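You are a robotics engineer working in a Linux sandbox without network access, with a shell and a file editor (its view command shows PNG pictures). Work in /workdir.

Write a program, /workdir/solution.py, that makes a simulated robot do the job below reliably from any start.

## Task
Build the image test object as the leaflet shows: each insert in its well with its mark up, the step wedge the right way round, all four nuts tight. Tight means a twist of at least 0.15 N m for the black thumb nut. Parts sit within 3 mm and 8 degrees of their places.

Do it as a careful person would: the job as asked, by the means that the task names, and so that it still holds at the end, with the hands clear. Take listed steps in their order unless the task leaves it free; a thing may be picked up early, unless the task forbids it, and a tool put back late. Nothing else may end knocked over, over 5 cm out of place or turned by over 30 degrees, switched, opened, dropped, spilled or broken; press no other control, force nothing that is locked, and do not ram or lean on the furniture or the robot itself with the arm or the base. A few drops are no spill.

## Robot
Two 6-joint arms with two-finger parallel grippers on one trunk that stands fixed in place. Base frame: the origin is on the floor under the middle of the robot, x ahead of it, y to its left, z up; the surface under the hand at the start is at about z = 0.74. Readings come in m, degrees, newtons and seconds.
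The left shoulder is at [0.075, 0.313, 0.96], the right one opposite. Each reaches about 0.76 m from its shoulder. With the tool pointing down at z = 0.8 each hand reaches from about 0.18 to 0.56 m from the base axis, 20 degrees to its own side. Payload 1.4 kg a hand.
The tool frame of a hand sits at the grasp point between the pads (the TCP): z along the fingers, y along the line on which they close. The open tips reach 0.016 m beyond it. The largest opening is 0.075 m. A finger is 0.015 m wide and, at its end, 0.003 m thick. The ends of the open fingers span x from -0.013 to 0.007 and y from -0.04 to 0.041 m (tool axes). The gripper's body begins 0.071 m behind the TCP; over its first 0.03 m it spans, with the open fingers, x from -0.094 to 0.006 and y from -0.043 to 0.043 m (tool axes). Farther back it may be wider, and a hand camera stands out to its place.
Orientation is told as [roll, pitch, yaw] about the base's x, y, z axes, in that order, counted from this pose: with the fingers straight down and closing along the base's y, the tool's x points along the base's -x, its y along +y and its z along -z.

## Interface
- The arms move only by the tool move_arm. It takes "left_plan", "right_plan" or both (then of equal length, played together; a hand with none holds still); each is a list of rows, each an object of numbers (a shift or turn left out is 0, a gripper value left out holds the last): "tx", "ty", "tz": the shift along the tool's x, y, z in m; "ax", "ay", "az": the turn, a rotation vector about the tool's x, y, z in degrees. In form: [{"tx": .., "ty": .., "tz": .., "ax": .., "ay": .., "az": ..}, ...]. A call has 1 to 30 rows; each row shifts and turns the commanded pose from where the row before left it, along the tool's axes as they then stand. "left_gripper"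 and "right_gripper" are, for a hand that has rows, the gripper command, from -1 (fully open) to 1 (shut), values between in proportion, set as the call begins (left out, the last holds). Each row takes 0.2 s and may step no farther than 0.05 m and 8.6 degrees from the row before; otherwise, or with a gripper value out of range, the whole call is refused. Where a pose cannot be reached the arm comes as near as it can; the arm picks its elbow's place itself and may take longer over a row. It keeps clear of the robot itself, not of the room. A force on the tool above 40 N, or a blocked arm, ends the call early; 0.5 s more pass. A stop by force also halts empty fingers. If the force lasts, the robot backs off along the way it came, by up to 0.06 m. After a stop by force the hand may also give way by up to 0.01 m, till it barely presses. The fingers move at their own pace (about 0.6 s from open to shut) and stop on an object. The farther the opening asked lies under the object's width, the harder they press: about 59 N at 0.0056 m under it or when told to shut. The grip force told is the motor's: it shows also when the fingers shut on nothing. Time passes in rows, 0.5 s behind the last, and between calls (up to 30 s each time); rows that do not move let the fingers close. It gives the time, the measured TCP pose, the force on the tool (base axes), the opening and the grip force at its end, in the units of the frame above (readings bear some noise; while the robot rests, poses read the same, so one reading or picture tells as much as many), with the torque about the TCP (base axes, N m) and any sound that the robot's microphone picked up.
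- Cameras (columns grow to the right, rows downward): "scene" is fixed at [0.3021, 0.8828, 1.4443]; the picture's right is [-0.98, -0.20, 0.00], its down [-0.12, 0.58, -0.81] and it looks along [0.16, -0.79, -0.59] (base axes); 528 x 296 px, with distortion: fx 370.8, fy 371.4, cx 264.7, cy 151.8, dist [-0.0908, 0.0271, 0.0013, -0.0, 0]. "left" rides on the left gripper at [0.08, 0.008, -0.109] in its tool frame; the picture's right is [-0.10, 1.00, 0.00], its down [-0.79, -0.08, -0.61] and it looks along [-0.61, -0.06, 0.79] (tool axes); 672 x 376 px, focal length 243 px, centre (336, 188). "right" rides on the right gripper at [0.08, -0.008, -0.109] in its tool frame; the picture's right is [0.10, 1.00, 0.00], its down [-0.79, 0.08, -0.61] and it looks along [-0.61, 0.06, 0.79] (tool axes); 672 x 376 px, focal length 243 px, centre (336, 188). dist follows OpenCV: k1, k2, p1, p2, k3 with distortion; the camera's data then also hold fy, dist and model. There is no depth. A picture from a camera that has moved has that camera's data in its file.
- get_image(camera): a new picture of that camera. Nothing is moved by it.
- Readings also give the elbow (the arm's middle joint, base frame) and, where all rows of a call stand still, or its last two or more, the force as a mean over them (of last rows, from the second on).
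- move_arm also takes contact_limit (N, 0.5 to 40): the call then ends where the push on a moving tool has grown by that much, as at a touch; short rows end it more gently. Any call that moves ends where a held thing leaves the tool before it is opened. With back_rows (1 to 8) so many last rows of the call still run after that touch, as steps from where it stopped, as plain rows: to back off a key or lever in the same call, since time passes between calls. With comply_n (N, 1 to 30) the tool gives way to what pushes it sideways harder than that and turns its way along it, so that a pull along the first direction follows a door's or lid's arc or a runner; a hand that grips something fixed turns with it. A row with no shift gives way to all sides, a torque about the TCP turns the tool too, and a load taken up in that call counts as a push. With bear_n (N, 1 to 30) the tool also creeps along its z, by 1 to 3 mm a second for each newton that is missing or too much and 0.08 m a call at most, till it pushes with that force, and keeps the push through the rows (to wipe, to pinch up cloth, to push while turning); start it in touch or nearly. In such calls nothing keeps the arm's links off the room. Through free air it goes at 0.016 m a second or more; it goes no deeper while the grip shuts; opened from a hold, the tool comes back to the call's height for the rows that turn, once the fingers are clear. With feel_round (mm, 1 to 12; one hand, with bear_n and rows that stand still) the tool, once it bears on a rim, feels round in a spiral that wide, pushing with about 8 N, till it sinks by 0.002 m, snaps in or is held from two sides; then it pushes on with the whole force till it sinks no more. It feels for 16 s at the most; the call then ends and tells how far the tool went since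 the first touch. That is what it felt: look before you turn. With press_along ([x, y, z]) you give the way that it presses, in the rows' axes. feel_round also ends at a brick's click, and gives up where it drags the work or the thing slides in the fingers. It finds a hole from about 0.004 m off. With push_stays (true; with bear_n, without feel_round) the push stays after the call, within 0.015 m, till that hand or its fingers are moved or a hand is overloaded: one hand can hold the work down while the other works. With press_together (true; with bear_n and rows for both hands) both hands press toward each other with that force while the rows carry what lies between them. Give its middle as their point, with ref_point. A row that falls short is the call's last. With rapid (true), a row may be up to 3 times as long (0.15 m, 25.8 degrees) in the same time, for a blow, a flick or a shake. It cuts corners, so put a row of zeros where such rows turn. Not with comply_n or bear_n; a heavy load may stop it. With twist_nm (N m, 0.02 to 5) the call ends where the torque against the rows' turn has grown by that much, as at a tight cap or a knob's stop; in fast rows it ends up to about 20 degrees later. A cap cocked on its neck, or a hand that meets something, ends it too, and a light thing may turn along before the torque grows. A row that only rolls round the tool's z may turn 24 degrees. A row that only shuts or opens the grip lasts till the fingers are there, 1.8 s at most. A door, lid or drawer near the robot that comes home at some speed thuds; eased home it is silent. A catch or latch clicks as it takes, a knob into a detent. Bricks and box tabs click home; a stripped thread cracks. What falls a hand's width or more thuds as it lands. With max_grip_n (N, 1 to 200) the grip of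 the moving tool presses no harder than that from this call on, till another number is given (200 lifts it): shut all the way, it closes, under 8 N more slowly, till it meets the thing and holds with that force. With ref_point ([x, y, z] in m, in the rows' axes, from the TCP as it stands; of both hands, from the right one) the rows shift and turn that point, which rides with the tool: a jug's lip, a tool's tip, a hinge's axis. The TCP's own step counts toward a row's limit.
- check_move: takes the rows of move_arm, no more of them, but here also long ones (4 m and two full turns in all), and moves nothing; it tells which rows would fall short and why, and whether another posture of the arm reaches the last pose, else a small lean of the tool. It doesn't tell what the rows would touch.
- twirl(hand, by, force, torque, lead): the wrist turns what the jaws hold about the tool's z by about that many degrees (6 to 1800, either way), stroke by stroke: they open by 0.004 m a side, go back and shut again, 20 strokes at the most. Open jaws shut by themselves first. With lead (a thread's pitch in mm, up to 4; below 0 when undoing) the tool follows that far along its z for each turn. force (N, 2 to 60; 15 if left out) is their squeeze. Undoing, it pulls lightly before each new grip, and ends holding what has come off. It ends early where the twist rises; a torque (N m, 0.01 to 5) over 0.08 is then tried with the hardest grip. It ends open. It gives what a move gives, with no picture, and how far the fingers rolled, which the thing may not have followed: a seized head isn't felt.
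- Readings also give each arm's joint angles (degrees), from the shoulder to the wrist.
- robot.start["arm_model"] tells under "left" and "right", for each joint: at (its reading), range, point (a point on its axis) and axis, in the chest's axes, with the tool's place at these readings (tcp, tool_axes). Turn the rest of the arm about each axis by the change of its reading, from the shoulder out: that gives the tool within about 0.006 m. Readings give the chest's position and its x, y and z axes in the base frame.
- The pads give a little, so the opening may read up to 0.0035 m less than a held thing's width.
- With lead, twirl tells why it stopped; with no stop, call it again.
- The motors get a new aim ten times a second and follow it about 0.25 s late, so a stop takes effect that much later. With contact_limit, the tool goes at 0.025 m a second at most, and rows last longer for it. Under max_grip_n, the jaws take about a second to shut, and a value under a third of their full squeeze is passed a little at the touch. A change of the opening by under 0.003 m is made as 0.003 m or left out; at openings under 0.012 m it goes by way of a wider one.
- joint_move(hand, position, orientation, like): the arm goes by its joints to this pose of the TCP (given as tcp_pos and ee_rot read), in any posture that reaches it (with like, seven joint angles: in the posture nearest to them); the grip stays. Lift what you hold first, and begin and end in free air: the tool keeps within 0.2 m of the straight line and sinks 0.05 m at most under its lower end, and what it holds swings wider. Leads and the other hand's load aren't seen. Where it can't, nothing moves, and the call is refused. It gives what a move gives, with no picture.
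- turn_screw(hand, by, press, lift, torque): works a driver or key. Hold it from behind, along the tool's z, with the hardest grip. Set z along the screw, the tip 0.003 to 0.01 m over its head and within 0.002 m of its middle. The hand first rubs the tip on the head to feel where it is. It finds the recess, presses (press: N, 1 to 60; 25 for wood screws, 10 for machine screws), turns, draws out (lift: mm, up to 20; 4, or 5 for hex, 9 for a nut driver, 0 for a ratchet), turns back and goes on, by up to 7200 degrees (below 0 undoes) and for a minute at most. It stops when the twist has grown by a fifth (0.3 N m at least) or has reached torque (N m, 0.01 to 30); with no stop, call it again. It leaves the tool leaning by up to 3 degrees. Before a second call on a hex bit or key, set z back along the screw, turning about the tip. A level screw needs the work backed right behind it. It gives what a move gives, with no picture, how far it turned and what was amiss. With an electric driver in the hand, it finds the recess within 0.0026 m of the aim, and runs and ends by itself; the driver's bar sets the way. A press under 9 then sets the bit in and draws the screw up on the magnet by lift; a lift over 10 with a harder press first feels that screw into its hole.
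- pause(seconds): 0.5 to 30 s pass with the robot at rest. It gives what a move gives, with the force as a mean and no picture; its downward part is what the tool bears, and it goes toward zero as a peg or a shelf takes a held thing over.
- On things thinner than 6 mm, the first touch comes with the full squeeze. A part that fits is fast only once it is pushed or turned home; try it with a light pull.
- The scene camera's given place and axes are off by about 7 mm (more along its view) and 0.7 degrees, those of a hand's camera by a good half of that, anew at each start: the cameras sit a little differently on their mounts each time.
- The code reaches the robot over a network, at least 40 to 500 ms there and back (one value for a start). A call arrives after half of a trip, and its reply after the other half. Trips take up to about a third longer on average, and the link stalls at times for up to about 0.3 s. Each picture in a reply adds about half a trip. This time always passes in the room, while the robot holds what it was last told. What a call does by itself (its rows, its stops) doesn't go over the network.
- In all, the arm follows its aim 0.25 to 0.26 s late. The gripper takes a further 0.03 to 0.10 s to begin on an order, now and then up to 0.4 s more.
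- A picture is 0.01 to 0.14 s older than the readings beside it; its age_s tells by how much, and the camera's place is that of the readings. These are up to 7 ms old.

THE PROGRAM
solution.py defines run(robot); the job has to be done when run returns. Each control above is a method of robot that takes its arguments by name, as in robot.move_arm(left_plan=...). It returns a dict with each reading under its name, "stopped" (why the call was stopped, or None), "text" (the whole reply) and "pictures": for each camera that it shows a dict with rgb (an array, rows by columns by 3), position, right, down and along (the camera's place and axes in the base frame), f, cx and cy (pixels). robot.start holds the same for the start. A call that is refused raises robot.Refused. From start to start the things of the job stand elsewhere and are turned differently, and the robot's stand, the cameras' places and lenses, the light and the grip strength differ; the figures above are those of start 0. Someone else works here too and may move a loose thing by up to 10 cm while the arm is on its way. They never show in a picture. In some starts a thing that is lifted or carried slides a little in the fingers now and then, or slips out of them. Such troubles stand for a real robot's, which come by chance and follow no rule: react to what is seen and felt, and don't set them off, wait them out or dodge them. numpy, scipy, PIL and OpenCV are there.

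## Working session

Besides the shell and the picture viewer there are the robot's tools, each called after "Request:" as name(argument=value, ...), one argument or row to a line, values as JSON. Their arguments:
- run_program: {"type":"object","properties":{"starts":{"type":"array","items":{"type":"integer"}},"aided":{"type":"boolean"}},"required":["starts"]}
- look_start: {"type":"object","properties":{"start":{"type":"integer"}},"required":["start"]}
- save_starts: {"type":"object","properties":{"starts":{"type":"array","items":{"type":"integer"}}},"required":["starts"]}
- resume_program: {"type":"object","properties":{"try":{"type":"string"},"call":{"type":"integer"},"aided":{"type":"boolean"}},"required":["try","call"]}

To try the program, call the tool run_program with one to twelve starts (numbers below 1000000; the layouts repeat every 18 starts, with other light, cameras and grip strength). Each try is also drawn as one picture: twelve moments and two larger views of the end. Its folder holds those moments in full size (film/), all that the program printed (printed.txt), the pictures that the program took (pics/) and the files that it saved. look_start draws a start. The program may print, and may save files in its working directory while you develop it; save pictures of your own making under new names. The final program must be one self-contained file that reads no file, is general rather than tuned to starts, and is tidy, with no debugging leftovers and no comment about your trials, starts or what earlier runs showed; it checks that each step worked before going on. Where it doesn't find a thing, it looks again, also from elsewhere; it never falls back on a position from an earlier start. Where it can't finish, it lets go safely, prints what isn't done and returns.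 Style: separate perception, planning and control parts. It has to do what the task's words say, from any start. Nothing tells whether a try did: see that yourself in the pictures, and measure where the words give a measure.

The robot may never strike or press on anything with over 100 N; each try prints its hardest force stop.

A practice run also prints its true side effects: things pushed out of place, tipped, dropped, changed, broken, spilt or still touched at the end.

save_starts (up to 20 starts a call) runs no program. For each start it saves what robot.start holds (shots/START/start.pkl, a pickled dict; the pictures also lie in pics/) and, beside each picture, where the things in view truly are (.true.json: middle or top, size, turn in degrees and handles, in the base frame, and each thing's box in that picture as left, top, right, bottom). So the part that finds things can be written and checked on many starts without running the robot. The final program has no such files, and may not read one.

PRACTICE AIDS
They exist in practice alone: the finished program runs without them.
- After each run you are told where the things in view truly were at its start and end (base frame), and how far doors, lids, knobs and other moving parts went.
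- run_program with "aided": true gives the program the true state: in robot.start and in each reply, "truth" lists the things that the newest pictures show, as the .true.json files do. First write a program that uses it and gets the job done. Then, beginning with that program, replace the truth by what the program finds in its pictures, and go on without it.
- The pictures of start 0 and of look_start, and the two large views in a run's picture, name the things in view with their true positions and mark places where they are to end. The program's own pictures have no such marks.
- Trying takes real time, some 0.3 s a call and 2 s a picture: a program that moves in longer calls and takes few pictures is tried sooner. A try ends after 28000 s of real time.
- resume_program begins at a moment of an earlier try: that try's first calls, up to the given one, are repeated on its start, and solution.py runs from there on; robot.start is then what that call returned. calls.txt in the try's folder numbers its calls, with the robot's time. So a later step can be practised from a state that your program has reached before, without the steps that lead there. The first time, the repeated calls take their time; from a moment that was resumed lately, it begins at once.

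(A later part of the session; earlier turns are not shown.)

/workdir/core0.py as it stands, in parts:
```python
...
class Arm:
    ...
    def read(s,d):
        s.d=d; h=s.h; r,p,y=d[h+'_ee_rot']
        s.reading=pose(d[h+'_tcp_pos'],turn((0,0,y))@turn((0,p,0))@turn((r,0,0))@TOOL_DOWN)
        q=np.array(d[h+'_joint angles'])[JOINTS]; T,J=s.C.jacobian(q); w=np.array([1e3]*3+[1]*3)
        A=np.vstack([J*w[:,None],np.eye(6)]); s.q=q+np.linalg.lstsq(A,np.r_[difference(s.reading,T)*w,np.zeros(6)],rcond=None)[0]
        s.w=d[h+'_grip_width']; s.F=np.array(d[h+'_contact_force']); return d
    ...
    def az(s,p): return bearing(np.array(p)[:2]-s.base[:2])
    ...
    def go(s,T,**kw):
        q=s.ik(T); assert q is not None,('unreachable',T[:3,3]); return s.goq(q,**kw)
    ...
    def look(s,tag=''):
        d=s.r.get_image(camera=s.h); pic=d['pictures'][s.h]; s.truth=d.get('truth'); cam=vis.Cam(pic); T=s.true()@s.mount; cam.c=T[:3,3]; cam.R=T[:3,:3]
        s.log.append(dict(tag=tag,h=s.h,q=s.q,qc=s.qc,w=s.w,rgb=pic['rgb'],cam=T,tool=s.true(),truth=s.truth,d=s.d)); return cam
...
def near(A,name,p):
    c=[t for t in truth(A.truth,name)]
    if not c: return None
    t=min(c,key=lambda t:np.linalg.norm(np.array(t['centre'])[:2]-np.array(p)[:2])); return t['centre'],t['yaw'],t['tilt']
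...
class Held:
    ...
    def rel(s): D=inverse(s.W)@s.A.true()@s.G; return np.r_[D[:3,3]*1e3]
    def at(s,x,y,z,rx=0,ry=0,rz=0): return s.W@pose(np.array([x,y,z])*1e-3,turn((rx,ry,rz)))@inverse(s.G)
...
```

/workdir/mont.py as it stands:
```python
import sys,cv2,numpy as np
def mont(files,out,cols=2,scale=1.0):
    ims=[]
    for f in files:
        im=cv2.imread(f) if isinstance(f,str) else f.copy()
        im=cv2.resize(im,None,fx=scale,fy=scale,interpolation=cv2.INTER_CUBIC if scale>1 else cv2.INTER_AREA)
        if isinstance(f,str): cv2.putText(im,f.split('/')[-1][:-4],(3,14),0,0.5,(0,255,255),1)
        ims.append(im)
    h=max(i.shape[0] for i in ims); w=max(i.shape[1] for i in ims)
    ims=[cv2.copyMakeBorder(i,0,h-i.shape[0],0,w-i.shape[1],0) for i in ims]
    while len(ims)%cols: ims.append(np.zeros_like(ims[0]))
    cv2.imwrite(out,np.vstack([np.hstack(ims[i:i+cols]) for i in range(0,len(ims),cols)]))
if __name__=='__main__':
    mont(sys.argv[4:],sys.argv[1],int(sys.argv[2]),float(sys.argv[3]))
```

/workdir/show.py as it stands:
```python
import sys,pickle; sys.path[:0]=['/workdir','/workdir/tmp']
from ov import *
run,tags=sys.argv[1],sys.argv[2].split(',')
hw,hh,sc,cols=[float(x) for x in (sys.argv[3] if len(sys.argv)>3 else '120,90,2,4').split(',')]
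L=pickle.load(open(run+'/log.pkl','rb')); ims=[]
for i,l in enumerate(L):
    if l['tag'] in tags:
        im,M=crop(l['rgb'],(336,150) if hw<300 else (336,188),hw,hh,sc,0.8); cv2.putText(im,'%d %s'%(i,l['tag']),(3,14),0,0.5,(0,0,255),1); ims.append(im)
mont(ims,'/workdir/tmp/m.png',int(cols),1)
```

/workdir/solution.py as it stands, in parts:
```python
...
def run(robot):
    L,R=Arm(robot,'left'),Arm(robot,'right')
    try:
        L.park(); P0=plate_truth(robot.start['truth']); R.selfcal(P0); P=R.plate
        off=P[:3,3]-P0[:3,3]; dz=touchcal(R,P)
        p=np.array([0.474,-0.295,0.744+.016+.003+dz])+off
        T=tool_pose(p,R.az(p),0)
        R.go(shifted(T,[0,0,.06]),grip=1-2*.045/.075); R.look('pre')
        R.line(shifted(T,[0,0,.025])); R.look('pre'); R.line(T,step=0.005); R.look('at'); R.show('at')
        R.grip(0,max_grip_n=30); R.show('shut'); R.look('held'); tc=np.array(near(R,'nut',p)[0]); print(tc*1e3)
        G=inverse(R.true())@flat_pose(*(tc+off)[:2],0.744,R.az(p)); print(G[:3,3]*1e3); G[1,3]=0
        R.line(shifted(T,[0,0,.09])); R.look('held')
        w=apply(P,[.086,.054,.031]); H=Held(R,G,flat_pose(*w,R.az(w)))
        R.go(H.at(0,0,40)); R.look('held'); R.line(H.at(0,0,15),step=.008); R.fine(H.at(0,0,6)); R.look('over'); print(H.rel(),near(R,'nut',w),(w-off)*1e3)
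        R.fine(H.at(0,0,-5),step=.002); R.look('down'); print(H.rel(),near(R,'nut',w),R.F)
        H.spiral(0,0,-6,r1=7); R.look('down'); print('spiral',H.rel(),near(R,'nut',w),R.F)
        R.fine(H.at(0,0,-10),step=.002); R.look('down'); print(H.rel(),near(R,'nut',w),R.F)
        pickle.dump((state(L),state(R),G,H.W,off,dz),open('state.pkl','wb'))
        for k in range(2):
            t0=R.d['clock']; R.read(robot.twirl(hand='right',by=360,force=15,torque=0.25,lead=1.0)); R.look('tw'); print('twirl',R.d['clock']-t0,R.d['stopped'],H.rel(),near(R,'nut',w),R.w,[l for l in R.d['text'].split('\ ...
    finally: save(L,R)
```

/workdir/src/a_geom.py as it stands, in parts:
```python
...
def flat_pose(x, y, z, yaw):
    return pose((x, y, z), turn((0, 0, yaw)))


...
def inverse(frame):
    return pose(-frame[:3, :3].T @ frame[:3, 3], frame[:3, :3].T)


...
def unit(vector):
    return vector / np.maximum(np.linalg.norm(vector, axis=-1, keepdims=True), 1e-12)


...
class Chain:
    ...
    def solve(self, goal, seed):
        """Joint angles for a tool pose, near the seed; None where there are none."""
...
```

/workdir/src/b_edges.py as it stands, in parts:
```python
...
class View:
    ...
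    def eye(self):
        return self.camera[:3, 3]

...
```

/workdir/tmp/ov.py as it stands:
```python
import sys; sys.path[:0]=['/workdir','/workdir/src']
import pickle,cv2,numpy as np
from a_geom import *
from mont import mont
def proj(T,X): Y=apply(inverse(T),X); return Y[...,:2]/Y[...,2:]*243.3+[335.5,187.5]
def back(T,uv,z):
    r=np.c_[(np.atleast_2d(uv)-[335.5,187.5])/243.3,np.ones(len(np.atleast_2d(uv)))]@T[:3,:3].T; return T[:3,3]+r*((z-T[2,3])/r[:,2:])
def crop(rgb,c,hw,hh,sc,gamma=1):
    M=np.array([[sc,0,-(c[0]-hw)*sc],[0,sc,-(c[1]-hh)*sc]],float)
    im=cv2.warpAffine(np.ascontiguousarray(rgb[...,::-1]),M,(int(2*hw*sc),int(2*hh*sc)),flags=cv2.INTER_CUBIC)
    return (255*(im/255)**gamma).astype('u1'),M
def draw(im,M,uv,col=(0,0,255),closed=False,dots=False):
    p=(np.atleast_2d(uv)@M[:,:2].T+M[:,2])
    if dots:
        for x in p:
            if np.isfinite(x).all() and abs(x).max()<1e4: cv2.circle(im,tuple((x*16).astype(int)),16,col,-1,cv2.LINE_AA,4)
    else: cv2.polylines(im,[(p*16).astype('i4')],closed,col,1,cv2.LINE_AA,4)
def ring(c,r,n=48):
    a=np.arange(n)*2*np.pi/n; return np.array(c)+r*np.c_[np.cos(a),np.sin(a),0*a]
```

Request:
run_program(
  starts=[3],
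  aided=true,
)

```text
start 3: the program ran to its end; ended at 121 s after 47 calls; force stops 0; side effects: none; picture: runs/012_start3/film.png
truly, at the start (base frame, m): pink insert plate middle [0.456, -0.005, 0.766], turned 179.0 degrees; blue fibre insert middle [0.545, 0.29, 0.758], turned -90.0 degrees; yellow speck insert middle [0.649, 0.356, 0.758], turned -90.0 degrees; green mass insert middle [0.597, 0.224, 0.758], turned -90.0 degrees; green mass insert middle [0.649, 0.29, 0.758], turned -90.0 degrees; blue fibre insert middle [0.597, 0.356, 0.758], turned -90.0 degrees; yellow speck insert middle [0.545, 0.224, 0.758], turned -90.0 degrees; yellow speck insert middle [0.597, 0.29, 0.758], turned -90.0 degrees; green mass insert middle [0.545, 0.356, 0.758], turned -90.0 degrees; blue fibre insert middle [0.649, 0.224, 0.758], turned -90.0 degrees; step wedge middle [0.441, 0.254, 0.758], turned 0.0 degrees; clear cover plate middle [0.545, -0.176, 0.753], turned 0.0 degrees; red contrast plug middle [0.253, -0.242, 0.751], turned 144.0 degrees; white spacer middle [0.493, 0.356, 0.753], turned -90.0 degrees; white spacer middle [0.493, 0.29, 0.753], turned -90.0 degrees; white spacer middle [0.493, 0.224, 0.753], turned -90.0 degrees
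truly, at the end (base frame, m): pink insert plate middle [0.456, -0.005, 0.766], turned 179.0 degrees; blue fibre insert middle [0.545, 0.29, 0.758], turned -90.0 degrees; yellow speck insert middle [0.649, 0.356, 0.758], turned -90.0 degrees; green mass insert middle [0.597, 0.224, 0.758], turned -90.0 degrees; green mass insert middle [0.649, 0.29, 0.758], turned -90.0 degrees; blue fibre insert middle [0.597, 0.356, 0.758], turned -90.0 degrees; yellow speck insert middle [0.545, 0.224, 0.758], turned -90.0 degrees; yellow speck insert middle [0.597, 0.29, 0.758], turned -90.0 degrees; green mass insert middle [0.545, 0.356, 0.758], turned -90.0 degrees; blue fibre insert middle [0.649, 0.224, 0.758], turned -90.0 degrees; step wedge middle [0.441, 0.254, 0.758], turned 0.0 degrees; clear cover plate middle [0.545, -0.176, 0.753], turned 0.0 degrees; red contrast plug middle [0.253, -0.242, 0.751], turned 144.0 degrees; white spacer middle [0.493, 0.356, 0.753], turned -90.0 degrees; white spacer middle [0.493, 0.224, 0.753], turned -90.0 degrees; white spacer middle [0.441, 0.356, 0.753], turned -90.0 degrees
right cal [ 0.    0.36 -0.18 -1.   -0.43 -0.95 -1.83  2.66  0.26  0.23 -0.21 -0.45] rms [0.45 0.49 0.6  0.44 0.53 0.59] plate [459.45  -1.9  760.  ] 179.62
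touch 0.4949782733363328 [-0.8 -0.9  5.7]
at t 43.6 true [ 477.95 -293.4   765.66] cmd-true [-0.5   1.51 -2.17  0.12  0.05  0.07] F [-1.  -0.2  1. ] T [-0.03, 0.02, 0.01] w 0.0453 0.2 None
shut t 45.8 true [ 478.06 -293.41  765.67] cmd-true [-0.61  1.51 -2.17  0.17  0.08  0.07] F [-0.9 -0.3 -0.4] T [0.03, 0.05, 0.03] w 0.0228 26.8 None
[ 649. -284.  751.]
[-174.56    9.39   21.88]
[-0.79 -0.52  4.53] None [369.65 -58.43 791.  ]
[ 0.35  0.12 -5.76] None [ 3.3  1.2 -0.8]
spiral [-1.34 -1.05 -6.88] None [-1.9 -1.  -0.1]
[  0.58  -1.24 -11.06] None [1.9 0.7 0.4]
twirl 53.0 the grip shut on nothing [-191.75 -177.53  -13.55] ([0.649, -0.284, 0.751], -90.0, 0) 0.0 ['fingers rolled: 100.0', 'strokes: 2', 'stopped: the grip shut on nothing']
twirl 2.299999999999997 the jaws are shut, and hold nothing [-191.75 -177.53  -13.55] ([0.649, -0.284, 0.751], -90.0, 0) 0.0 ['fingers rolled: 0.0', 'strokes: 0', 'stopped: the jaws are shut, and hold nothing']
```

```bash
cd /workdir; cat runs/012_start3/printed.txt | head -8; tail -8 runs/012_start3/calls.txt; python3 show.py runs/012_start3 pre,at,held,over,down,tw 90,80,2.2,4
```

```text
right cal [ 0.    0.36 -0.18 -1.   -0.43 -0.95 -1.83  2.66  0.26  0.23 -0.21 -0.45] rms [0.45 0.49 0.6  0.44 0.53 0.59] plate [459.45  -1.9  760.  ] 179.62
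touch 0.4949782733363328 [-0.8 -0.9  5.7]
at t 43.6 true [ 477.95 -293.4   765.66] cmd-true [-0.5   1.51 -2.17  0.12  0.05  0.07] F [-1.  -0.2  1. ] T [-0.03, 0.02, 0.01] w 0.0453 0.2 None
shut t 45.8 true [ 478.06 -293.41  765.67] cmd-true [-0.61  1.51 -2.17  0.17  0.08  0.07] F [-0.9 -0.3 -0.4] T [0.03, 0.05, 0.03] w 0.0228 26.8 None
[ 649. -284.  751.]
[-174.56    9.39   21.88]
[-0.79 -0.52  4.53] None [369.65 -58.43 791.  ]
[ 0.35  0.12 -5.76] None [ 3.3  1.2 -0.8]
40 64.1 s move_arm
41 64.2 s get_image
42 65.8 s move_arm
43 66.0 s get_image
44 118.8 s twirl
45 119.0 s get_image
46 121.1 s twirl
47 121.2 s get_image
```

View /workdir/tmp/m.png

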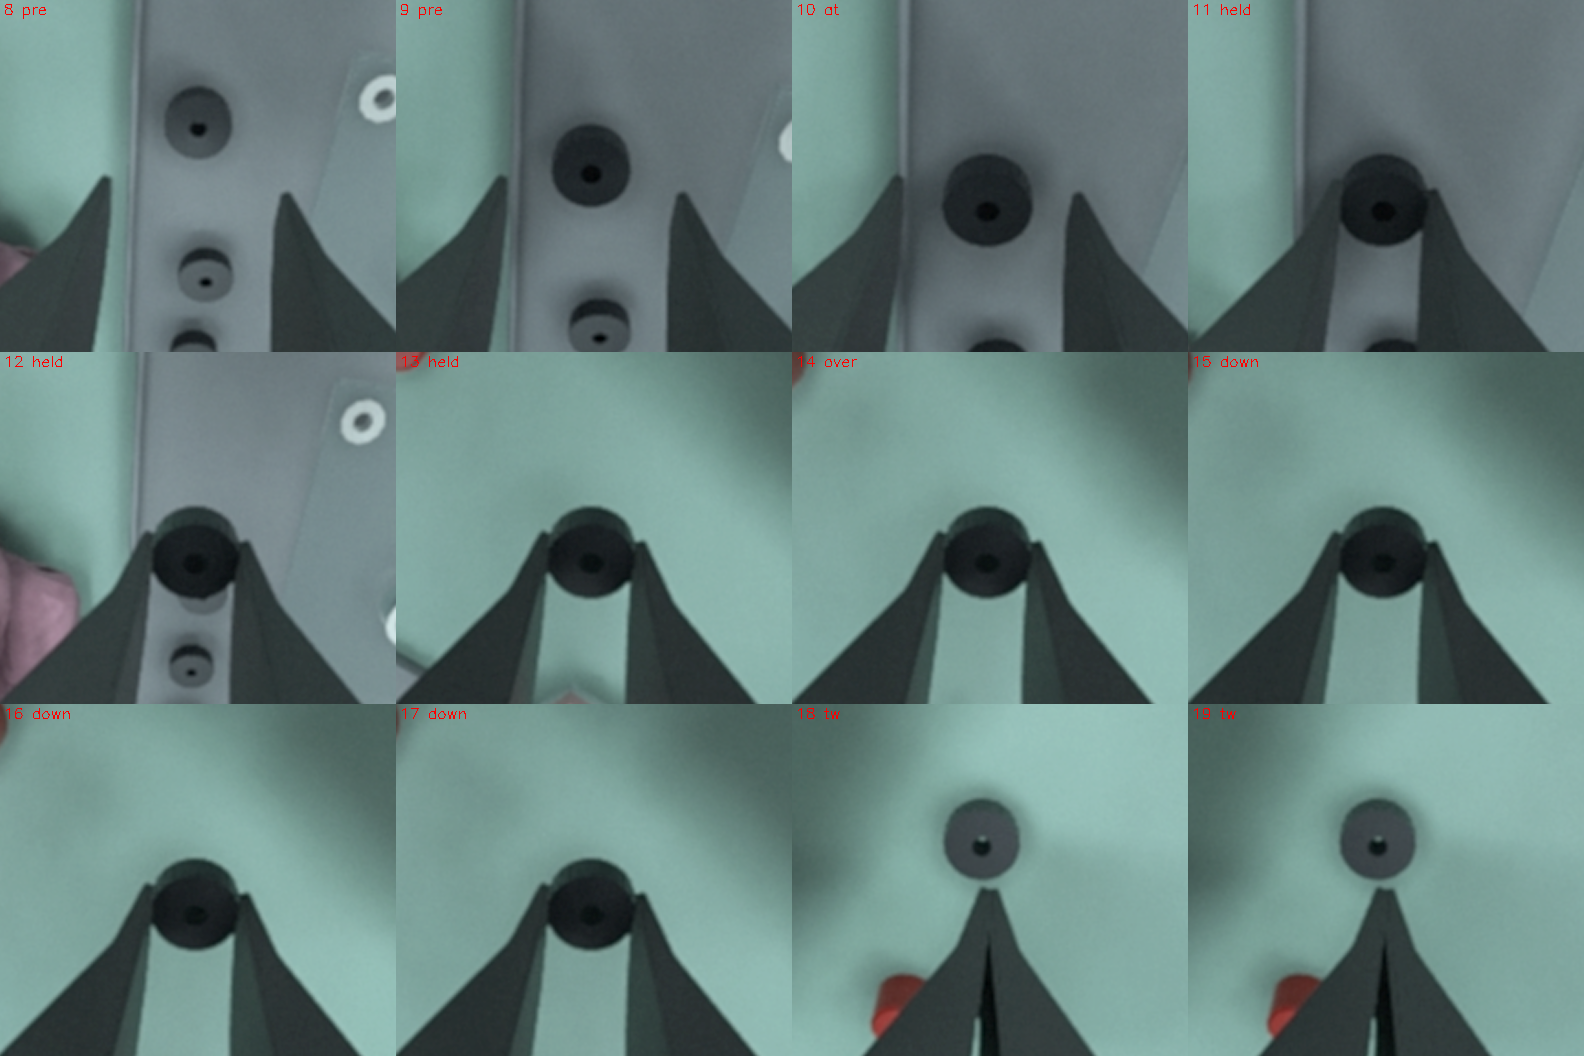

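```bash
cd /workdir && python3 - <<'EOF'
s=open('solution.py').read()
s=s.replace("tc=np.array(near(R,'nut',p)[0]); print(tc*1e3)","tc=p-off")
s=s.replace("        R.go(H.at(0,0,40))","        H.W=flat_pose(*w,R.az(w)+100)\n        R.go(H.at(0,0,40))")
i=s.index("        for k in range(2):"); j=s.index("    finally")
s=s[:i]+'''        def roll(a,n,**kw):
            R.read(robot.move_arm(right_plan=[dict(az=a)]*n,**kw)); print('  roll',R.d['clock'],R.d['stopped'],H.rel(),'q6',round(R.q[5],1),R.d['right_wrist_torque'],R.F,R.w,[l for l in R.d['text'].split('\\n') if not l.startswith(('left','right_','chest','clock'))])
        for k in range(4):
            roll(20,10,twist_nm=0.3); R.look('tw'); print(near(R,'nut',w))
            if R.d['stopped']: break
            R.read(robot.move_arm(right_plan=[dict(tz=0)],right_gripper=1-2*.034/.075)); R.look('tw'); print(near(R,'nut',w))
            roll(-20,10); R.read(robot.move_arm(right_plan=[dict(tz=0)],right_gripper=1))
'''+s[j:]
open('solution.py','w').write(s)
EOF
```

```text
(no output)
```

Request:
run_program(
  starts=[3],
  aided=true,
)

```text
start 3: the program ran to its end; ended at 102 s after 67 calls; force stops 0; side effects: ip nut is still touched; picture: runs/013_start3/film.png
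truly, at the start (base frame, m): pink insert plate middle [0.456, -0.005, 0.766], turned 179.0 degrees; blue fibre insert middle [0.545, 0.29, 0.758], turned -90.0 degrees; yellow speck insert middle [0.649, 0.356, 0.758], turned -90.0 degrees; green mass insert middle [0.597, 0.224, 0.758], turned -90.0 degrees; green mass insert middle [0.649, 0.29, 0.758], turned -90.0 degrees; blue fibre insert middle [0.597, 0.356, 0.758], turned -90.0 degrees; yellow speck insert middle [0.545, 0.224, 0.758], turned -90.0 degrees; yellow speck insert middle [0.597, 0.29, 0.758], turned -90.0 degrees; green mass insert middle [0.545, 0.356, 0.758], turned -90.0 degrees; blue fibre insert middle [0.649, 0.224, 0.758], turned -90.0 degrees; step wedge middle [0.441, 0.254, 0.758], turned 0.0 degrees; clear cover plate middle [0.545, -0.176, 0.753], turned 0.0 degrees; red contrast plug middle [0.253, -0.242, 0.751], turned 144.0 degrees; white spacer middle [0.493, 0.356, 0.753], turned -90.0 degrees; white spacer middle [0.493, 0.29, 0.753], turned -90.0 degrees; white spacer middle [0.493, 0.224, 0.753], turned -90.0 degrees
truly, at the end (base frame, m): pink insert plate middle [0.453, -0.005, 0.766], turned 178.0 degrees; blue fibre insert middle [0.545, 0.29, 0.758], turned -90.0 degrees; yellow speck insert middle [0.649, 0.356, 0.758], turned -90.0 degrees; green mass insert middle [0.597, 0.224, 0.758], turned -90.0 degrees; green mass insert middle [0.649, 0.29, 0.758], turned -90.0 degrees; blue fibre insert middle [0.597, 0.356, 0.758], turned -90.0 degrees; yellow speck insert middle [0.545, 0.224, 0.758], turned -90.0 degrees; yellow speck insert middle [0.597, 0.29, 0.758], turned -90.0 degrees; green mass insert middle [0.545, 0.356, 0.758], turned -90.0 degrees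; blue fibre insert middle [0.649, 0.224, 0.758], turned -90.0 degrees; step wedge middle [0.441, 0.254, 0.758], turned 0.0 degrees; clear cover plate middle [0.545, -0.176, 0.753], turned 0.0 degrees; red contrast plug middle [0.253, -0.242, 0.751], turned 144.0 degrees; white spacer middle [0.493, 0.356, 0.753], turned -90.0 degrees; white spacer middle [0.493, 0.29, 0.753], turned -90.0 degrees; white spacer middle [0.493, 0.224, 0.753], turned -90.0 degrees
right cal [-0.    0.3  -0.08 -1.04 -0.43 -1.1  -1.73  2.78  0.24  0.19 -0.21 -0.49] rms [0.36 0.57 0.41 0.38 0.38 0.8 ] plate [459.46  -2.4  760.  ] 179.76
touch 0.41172088655128114 [-1.8 -1.   3.7]
at t 43.6 true [ 479.73 -294.64  767.67] cmd-true [-2.27  2.24 -4.26  0.25  0.46  0.23] F [2.1 0.4 0.8] T [0.03, 0.02, -0.02] w 0.0453 0.1 None
shut t 46.0 true [ 480.01 -294.24  767.29] cmd-true [-2.54  1.83 -3.88  0.15  0.49  0.27] F [-1.  -0.6  0.1] T [-0.03, -0.04, -0.03] w 0.0228 27.2 None
[ 2.72  1.93 23.26]
[-1.04  0.5   6.07] None [369.77 -58.64 791.  ]
[-0.07 -0.02  1.17] None [-1.6  0.1  5.8]
spiral [-0.37 -0.11 -0.34] None [-1.   0.9  1.7]
[-0.61 -0.01 -0.53] None [-1.5 -1.4  3.9]
  roll 72.2 None [ 1.88  0.46 -2.14] q6 94.2 [-0.03, -0.02, 0.07] [2.8 0.5 4.6] 0.0222 ["right joints allow a turn about the tool's z of: [20.0, -220.0]"]
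([0.649, -0.284, 0.751], -90.0, 0)
([0.649, -0.284, 0.751], -90.0, 0)
  roll 76.6 None [ -2.1    0.41 -13.28] q6 -91.7 [-0.04, 0.0, -0.06] [ 3.2  2.7 -1.4] 0.0342 ["right joints allow a turn about the tool's z of: [220.0, -20.0]"]
  roll 80.6 None [  7.81  -0.09 -14.72] q6 94.6 [0.06, -0.12, 0.08] [ 3.5  2.1 -0.6] 0.0231 ["right joints allow a turn about the tool's z of: [20.0, -220.0]"]
([0.649, -0.284, 0.751], -90.0, 0)
([0.649, -0.284, 0.751], -90.0, 0)
  roll 84.6 None [ -1.34   0.69 -13.49] q6 -91.7 [0.04, 0.05, -0.03] [ 2.3  1.9 -1. ] 0.0339 ["right joints allow a turn about the tool's z of: [220.0, -20.0]"]
  roll 88.7 None [  9.77   1.02 -14.89] q6 94.3 [0.15, -0.25, 0.08] [-0.5  0.7 -2. ] 0.0216 ["right joints allow a turn about the tool's z of: [20.0, -220.0]"]
([0.649, -0.284, 0.751], -90.0, 0)
([0.649, -0.284, 0.751], -90.0, 0)
  roll 92.6 None [ -1.97   0.6  -12.93] q6 -91.9 [-0.03, 0.02, -0.05] [ 2.7  2.9 -1.6] 0.0336 ["right joints allow a turn about the tool's z of: [220.0, -20.0]"]
  roll 96.4 None [  9.72   1.07 -14.42] q6 94.5 [0.17, -0.12, 0.06] [1.6 2.5 0.2] 0.0231 ["right joints allow a turn about the tool's z of: [20.0, -220.0]"]
([0.649, -0.284, 0.751], -90.0, 0)
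([0.649, -0.284, 0.751], -90.0, 0)
  roll 100.4 None [ -1.58   0.59 -13.29] q6 -91.7 [0.02, 0.08, -0.06] [ 4.   2.3 -1.3] 0.0339 ["right joints allow a turn about the tool's z of: [220.0, -20.0]"]
```

```bash
cd /workdir; cat runs/013_start3/printed.txt | head -12;  python3 show.py runs/013_start3 over,down,tw 70,60,2.5,5
```

```text
right cal [-0.    0.3  -0.08 -1.04 -0.43 -1.1  -1.73  2.78  0.24  0.19 -0.21 -0.49] rms [0.36 0.57 0.41 0.38 0.38 0.8 ] plate [459.46  -2.4  760.  ] 179.76
touch 0.41172088655128114 [-1.8 -1.   3.7]
at t 43.6 true [ 479.73 -294.64  767.67] cmd-true [-2.27  2.24 -4.26  0.25  0.46  0.23] F [2.1 0.4 0.8] T [0.03, 0.02, -0.02] w 0.0453 0.1 None
shut t 46.0 true [ 480.01 -294.24  767.29] cmd-true [-2.54  1.83 -3.88  0.15  0.49  0.27] F [-1.  -0.6  0.1] T [-0.03, -0.04, -0.03] w 0.0228 27.2 None
[ 2.72  1.93 23.26]
[-1.04  0.5   6.07] None [369.77 -58.64 791.  ]
[-0.07 -0.02  1.17] None [-1.6  0.1  5.8]
spiral [-0.37 -0.11 -0.34] None [-1.   0.9  1.7]
[-0.61 -0.01 -0.53] None [-1.5 -1.4  3.9]
  roll 72.2 None [ 1.88  0.46 -2.14] q6 94.2 [-0.03, -0.02, 0.07] [2.8 0.5 4.6] 0.0222 ["right joints allow a turn about the tool's z of: [20.0, -220.0]"]
([0.649, -0.284, 0.751], -90.0, 0)
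([0.649, -0.284, 0.751], -90.0, 0)
```

View /workdir/tmp/m.png

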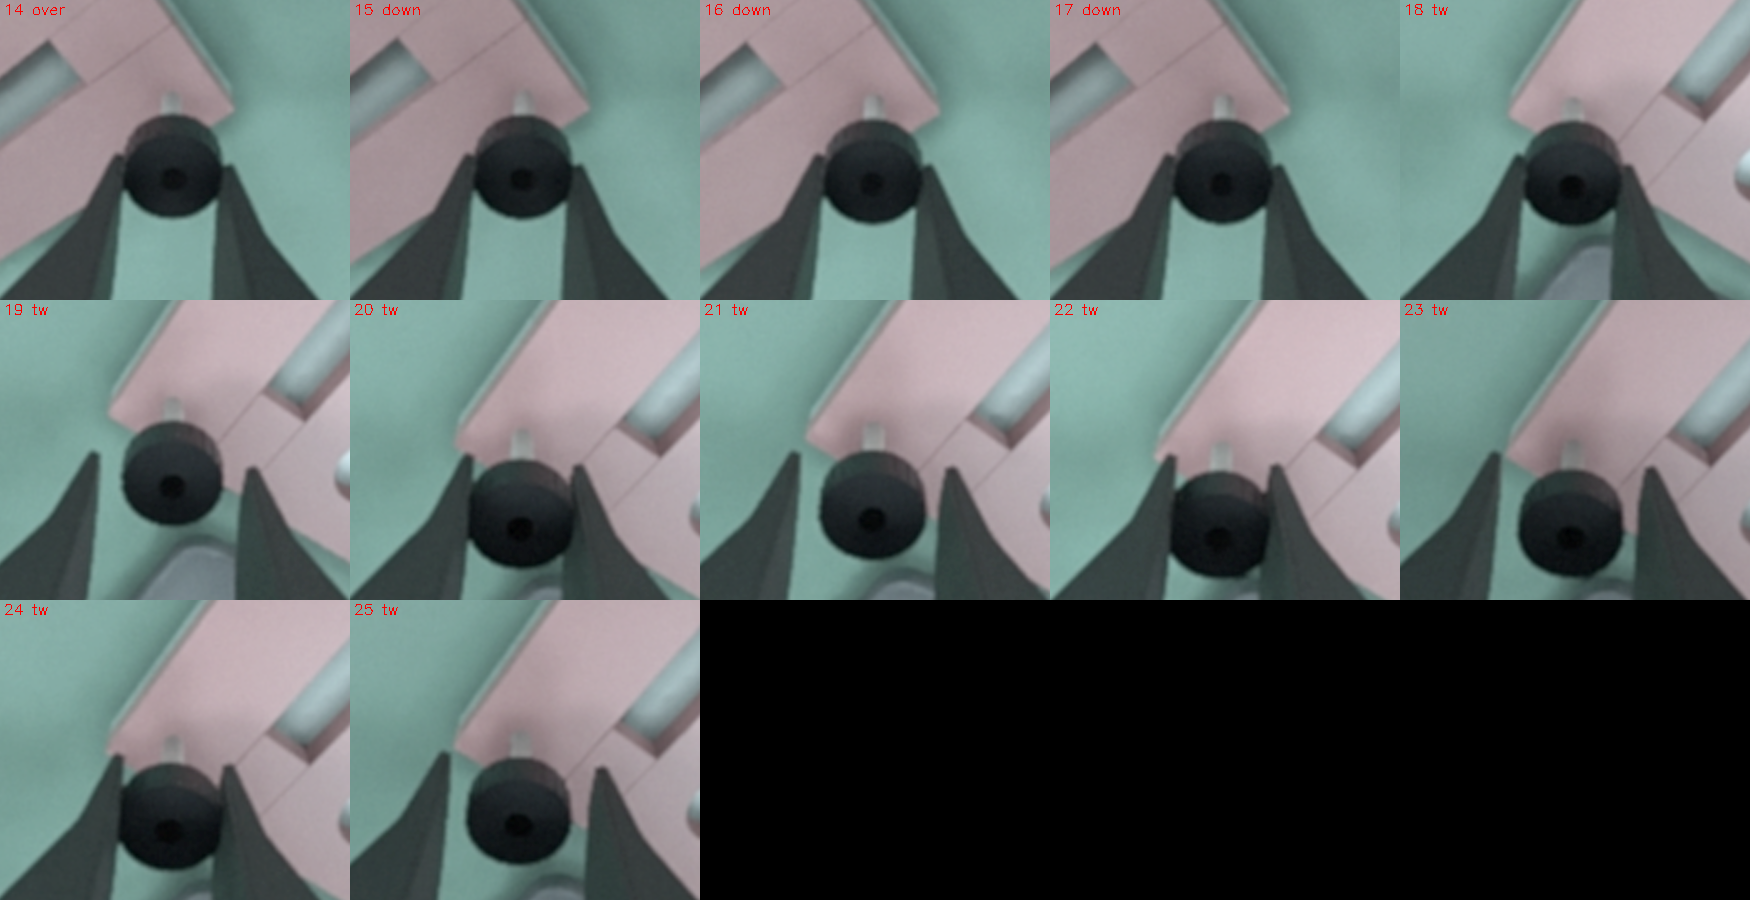

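```bash
cd /workdir
cat > tmp/t6.py <<'EOF'
from t2 import *
L=pickle.load(open('runs/013_start3/log.pkl','rb')); L2=pickle.load(open('runs/011_start3/log.pkl','rb'))
def solids(w):
    out=[]
    for s in (1,-1):
        def sec(z,x0,t): return [(x,s*(w/2+y),z) for x in (x0,.006) for y in (0,t)]
        out+=[np.array(sec(.016,-.005,.002)+sec(-.008,-.024,.005)),np.array(sec(-.008,-.024,.005)+sec(-.06,-.065,.018))]
    out.append(np.array([(x,y,z) for x in (-.094,.006) for y in (-.058,.058) for z in (-.066,-.11)]))
    return out
ims=[]
for l in (L[1],L[8],L[13],L2[1],L2[7],L2[10]):
    im,M=crop(l['rgb'],(336,250),240,126,2,0.6); m=inverse(l['tool'])@l['cam']
    for S in solids(l['w']):
        uv=proj(m,S); draw(im,M,cv2.convexHull(uv.astype('f4'))[:,0],closed=True)
    ims.append(im)
mont(ims,'tmp/m.png',2,1)
EOF
python3 tmp/t6.py
```

```text
(no output)
```

View /workdir/tmp/m.png

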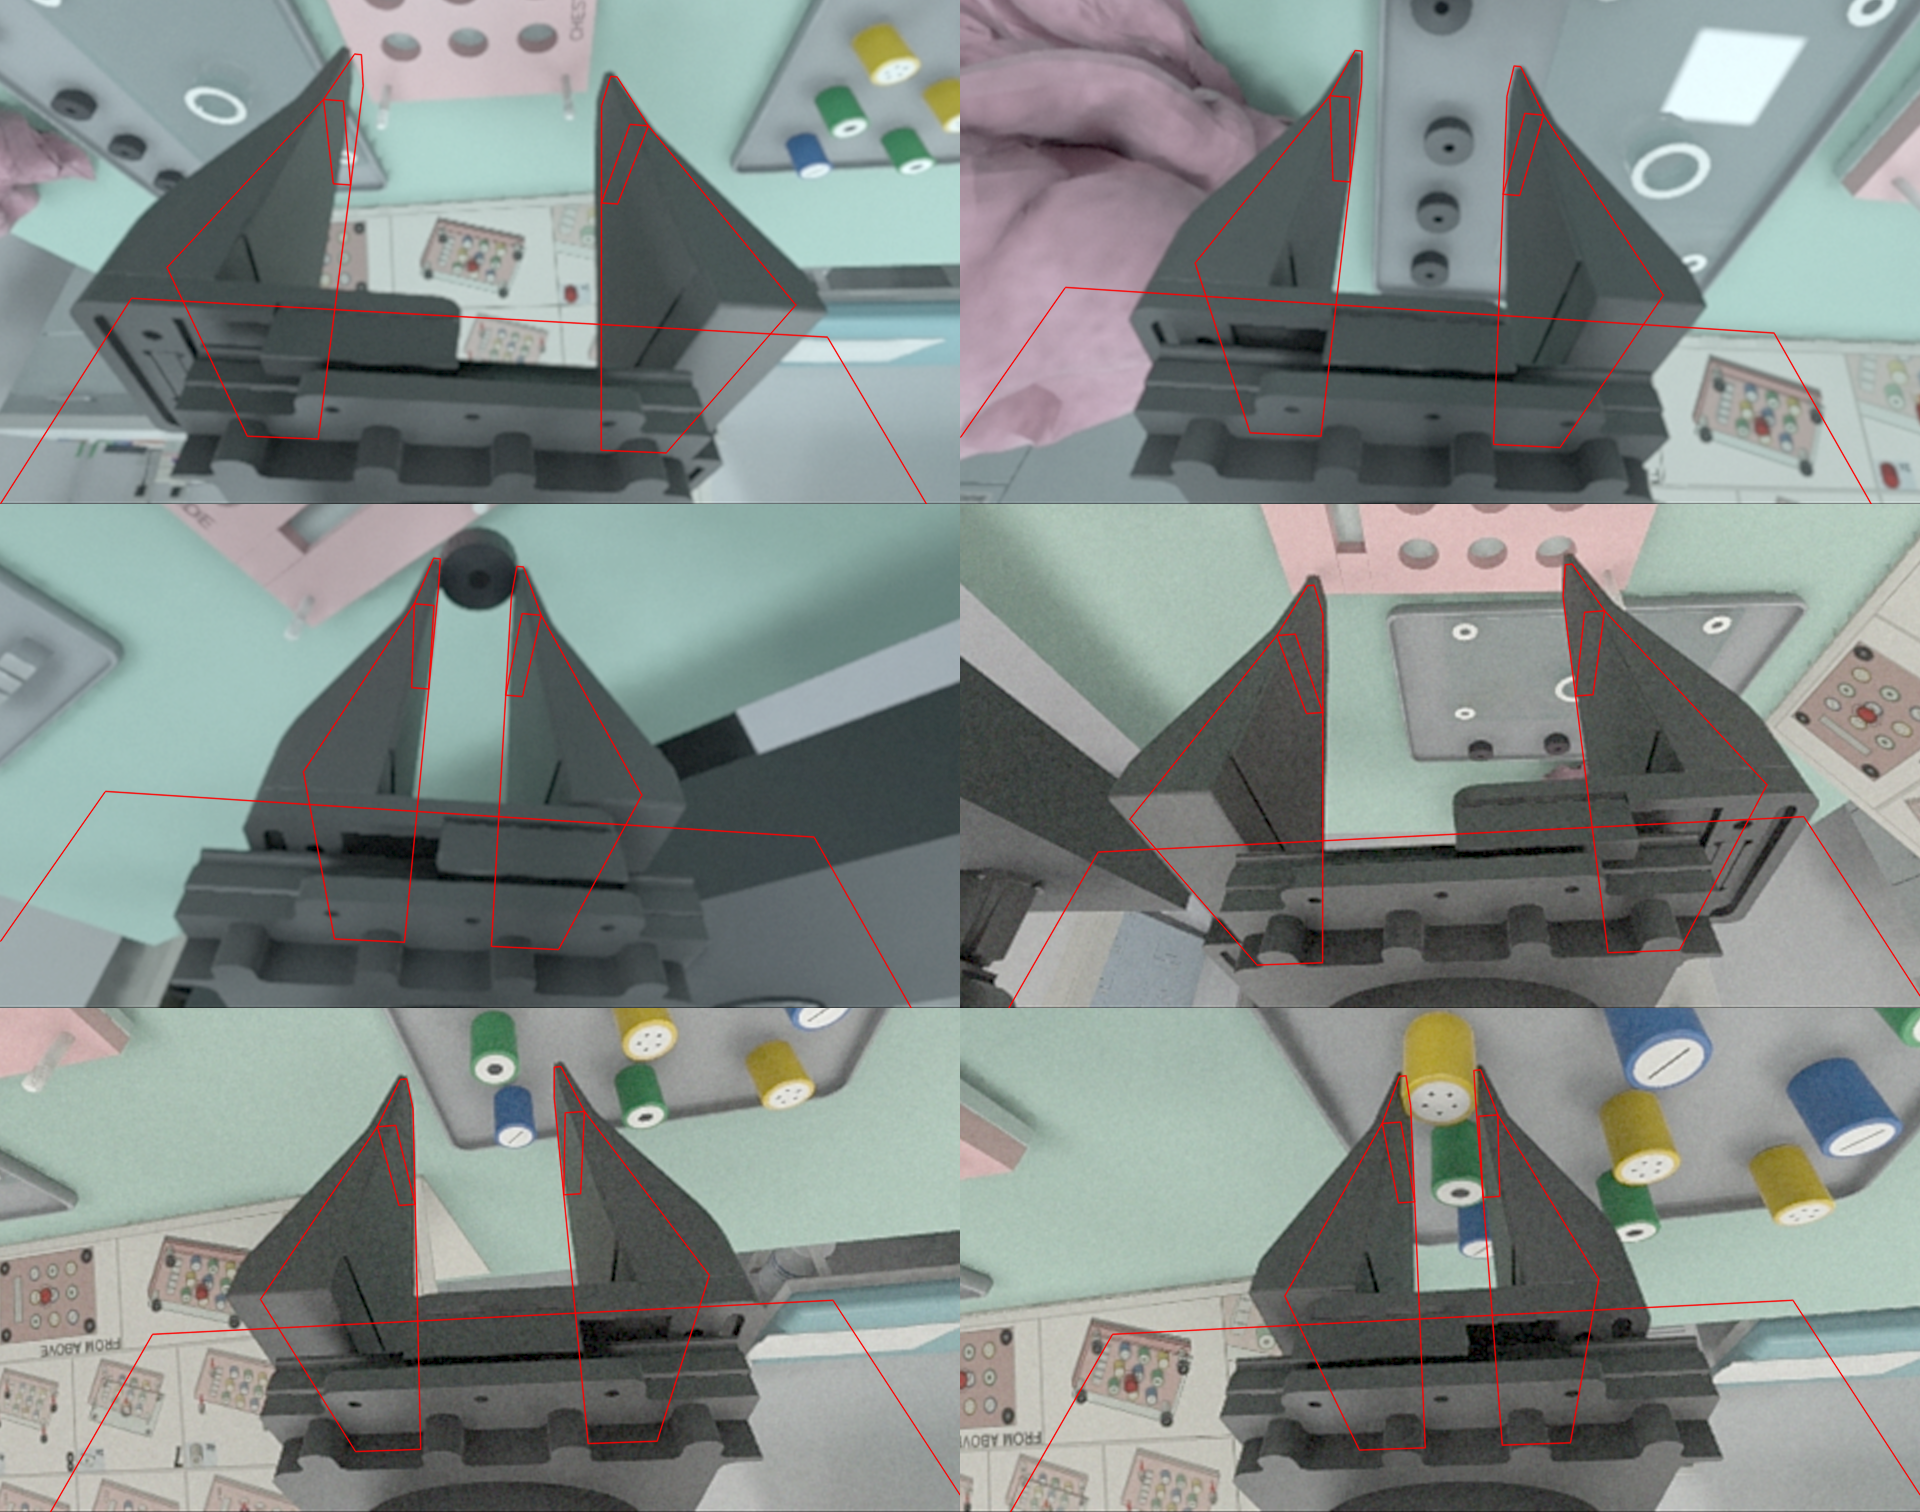

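```bash
cd /workdir && python3 mont.py tmp/m.png 3 1.2 shots/{1,4,6,8,10,12,13,15,17}/pics/000_scene.png
```

```text
(no output)
```

View /workdir/tmp/m.png

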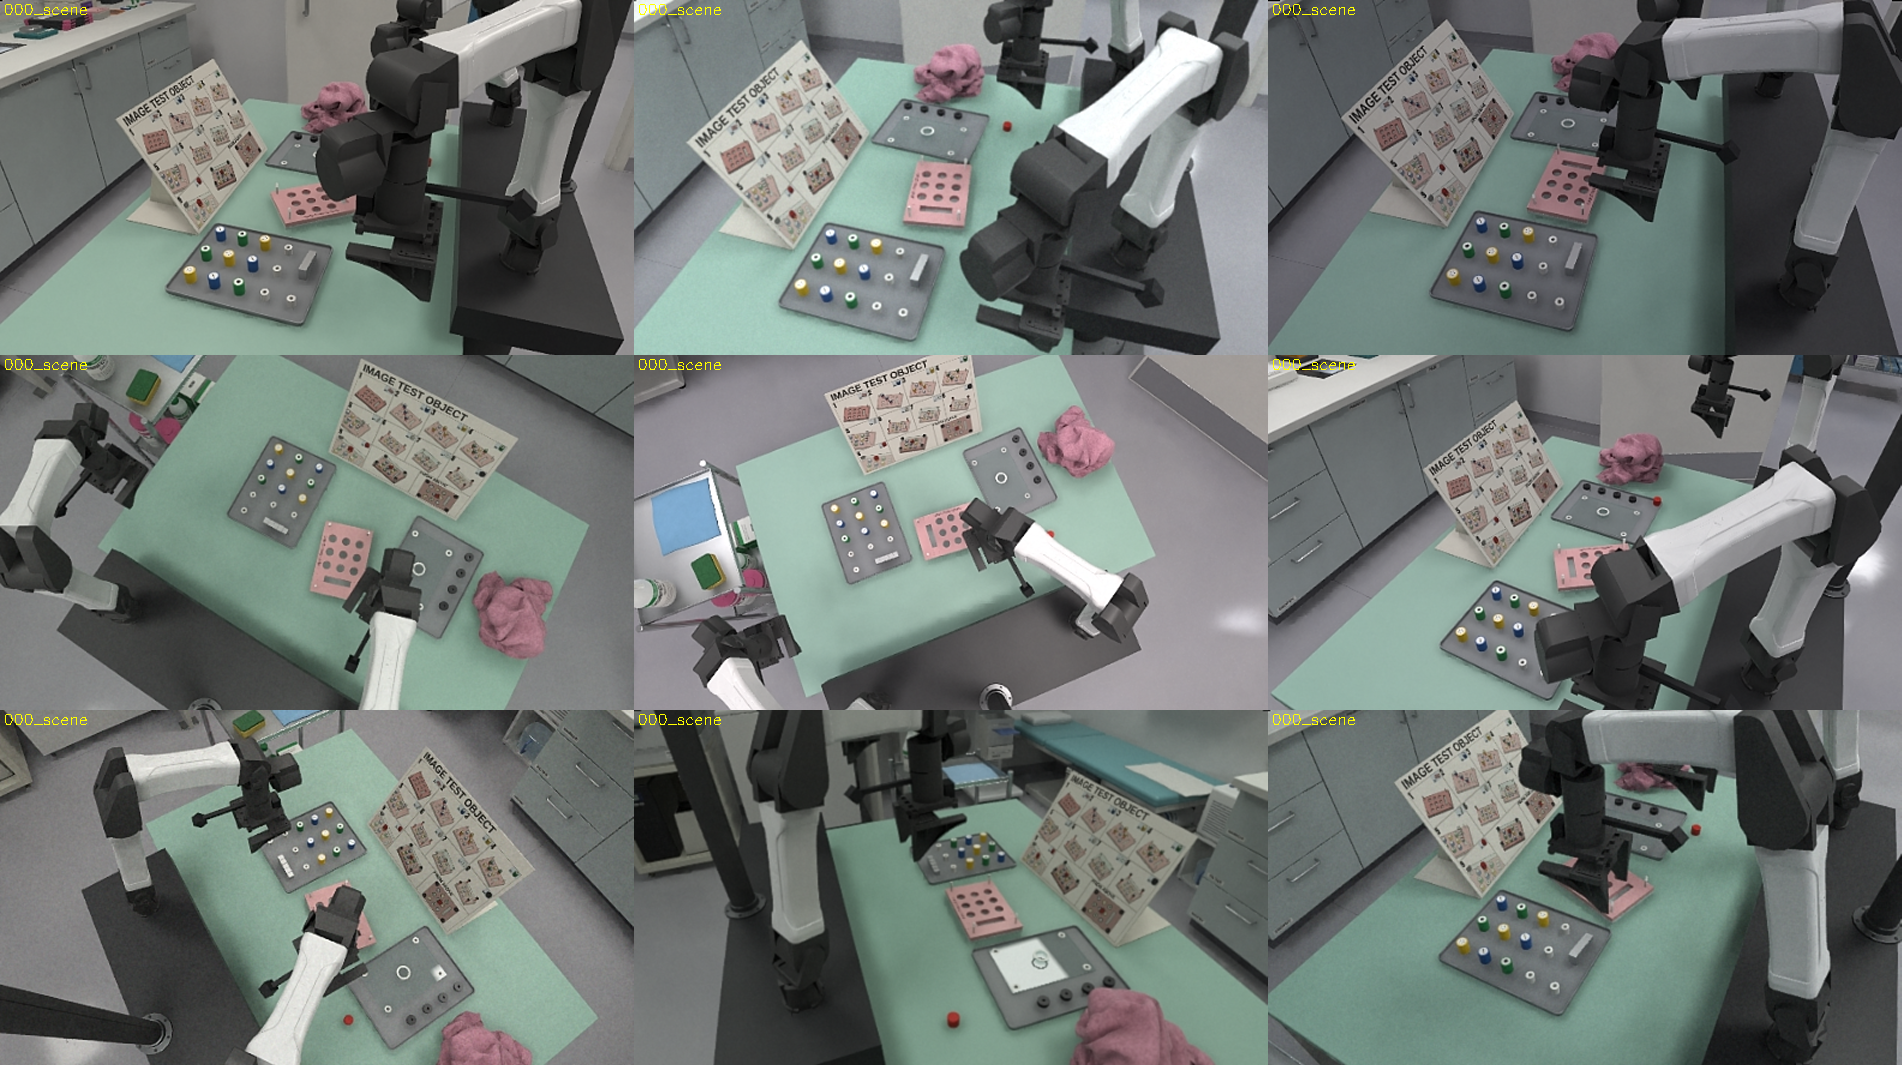

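```bash
cd /workdir && cat > tmp/t7.py <<'EOF'
from t2 import *
import json
def ray(s,uv):
    p=pickle.load(open('shots/%d/start.pkl'%s,'rb'))['pictures']['scene']
    K=np.array([[p['f'],0,p['cx']],[0,p.get('fy',p['f']),p['cy']],[0,0,1]]); n=cv2.undistortPoints(np.array([[uv]],float),K,np.array(p.get('dist',[0]*5),float))[0,0]
    return np.array(p['position']),unit(np.array([p['right'],p['down'],p['along']]).T@np.r_[n,1])
def tri(obs):
    A=np.zeros((3,3));b=np.zeros(3)
    for s,uv in obs:
        c,d=ray(s,np.array(uv)/1.2); M=np.eye(3)-np.outer(d,d); A+=M;b+=M@c
    x=np.linalg.solve(A,b); return x,[np.linalg.norm(np.cross(x-ray(s,np.array(uv)/1.2)[0],ray(s,np.array(uv)/1.2)[1])).round(3) for s,uv in obs]
print('left front top',tri([(1,(456,300)),(8,(116,548-355)),(10,(822-634,681-355)),(13,(163,848-710))]))
print('left front bottom',ray(1,np.array((450,333))/1.2))
print('right front top',tri([(1,(461,103)),(10,(1120-634,598-355)),(12,(1740-1268,477-355))]))
print('table near left',tri([(8,(99,547-355)),(10,(807-634,697-355)),(13,(148,823-710))]))
EOF
python3 tmp/t7.py
```

```text
left front top (array([0.17, 0.43, 0.86]), [np.float64(0.002), np.float64(0.01), np.float64(0.018), np.float64(0.019)])
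left front bottom (array([0.24, 0.95, 1.38]), array([-0.1 , -0.65, -0.75]))
right front top (array([ 0.15, -0.41,  0.84]), [np.float64(0.02), np.float64(0.075), np.float64(0.071)])
table near left (array([0.16, 0.41, 1.  ]), [np.float64(0.024), np.float64(0.018), np.float64(0.012)])
```

```bash
cd /workdir && cat > tmp/t8.py <<'EOF'
from t2 import *
ims=[]
for s in range(18):
    st=pickle.load(open('shots/%d/start.pkl'%s,'rb'))
    for h in ('left','right'):
        ims.append(st['pictures'][h]['rgb'][...,::-1])
mont(ims,'tmp/m.png',6,0.48)
EOF
python3 tmp/t8.py
```

```text
(no output)
```

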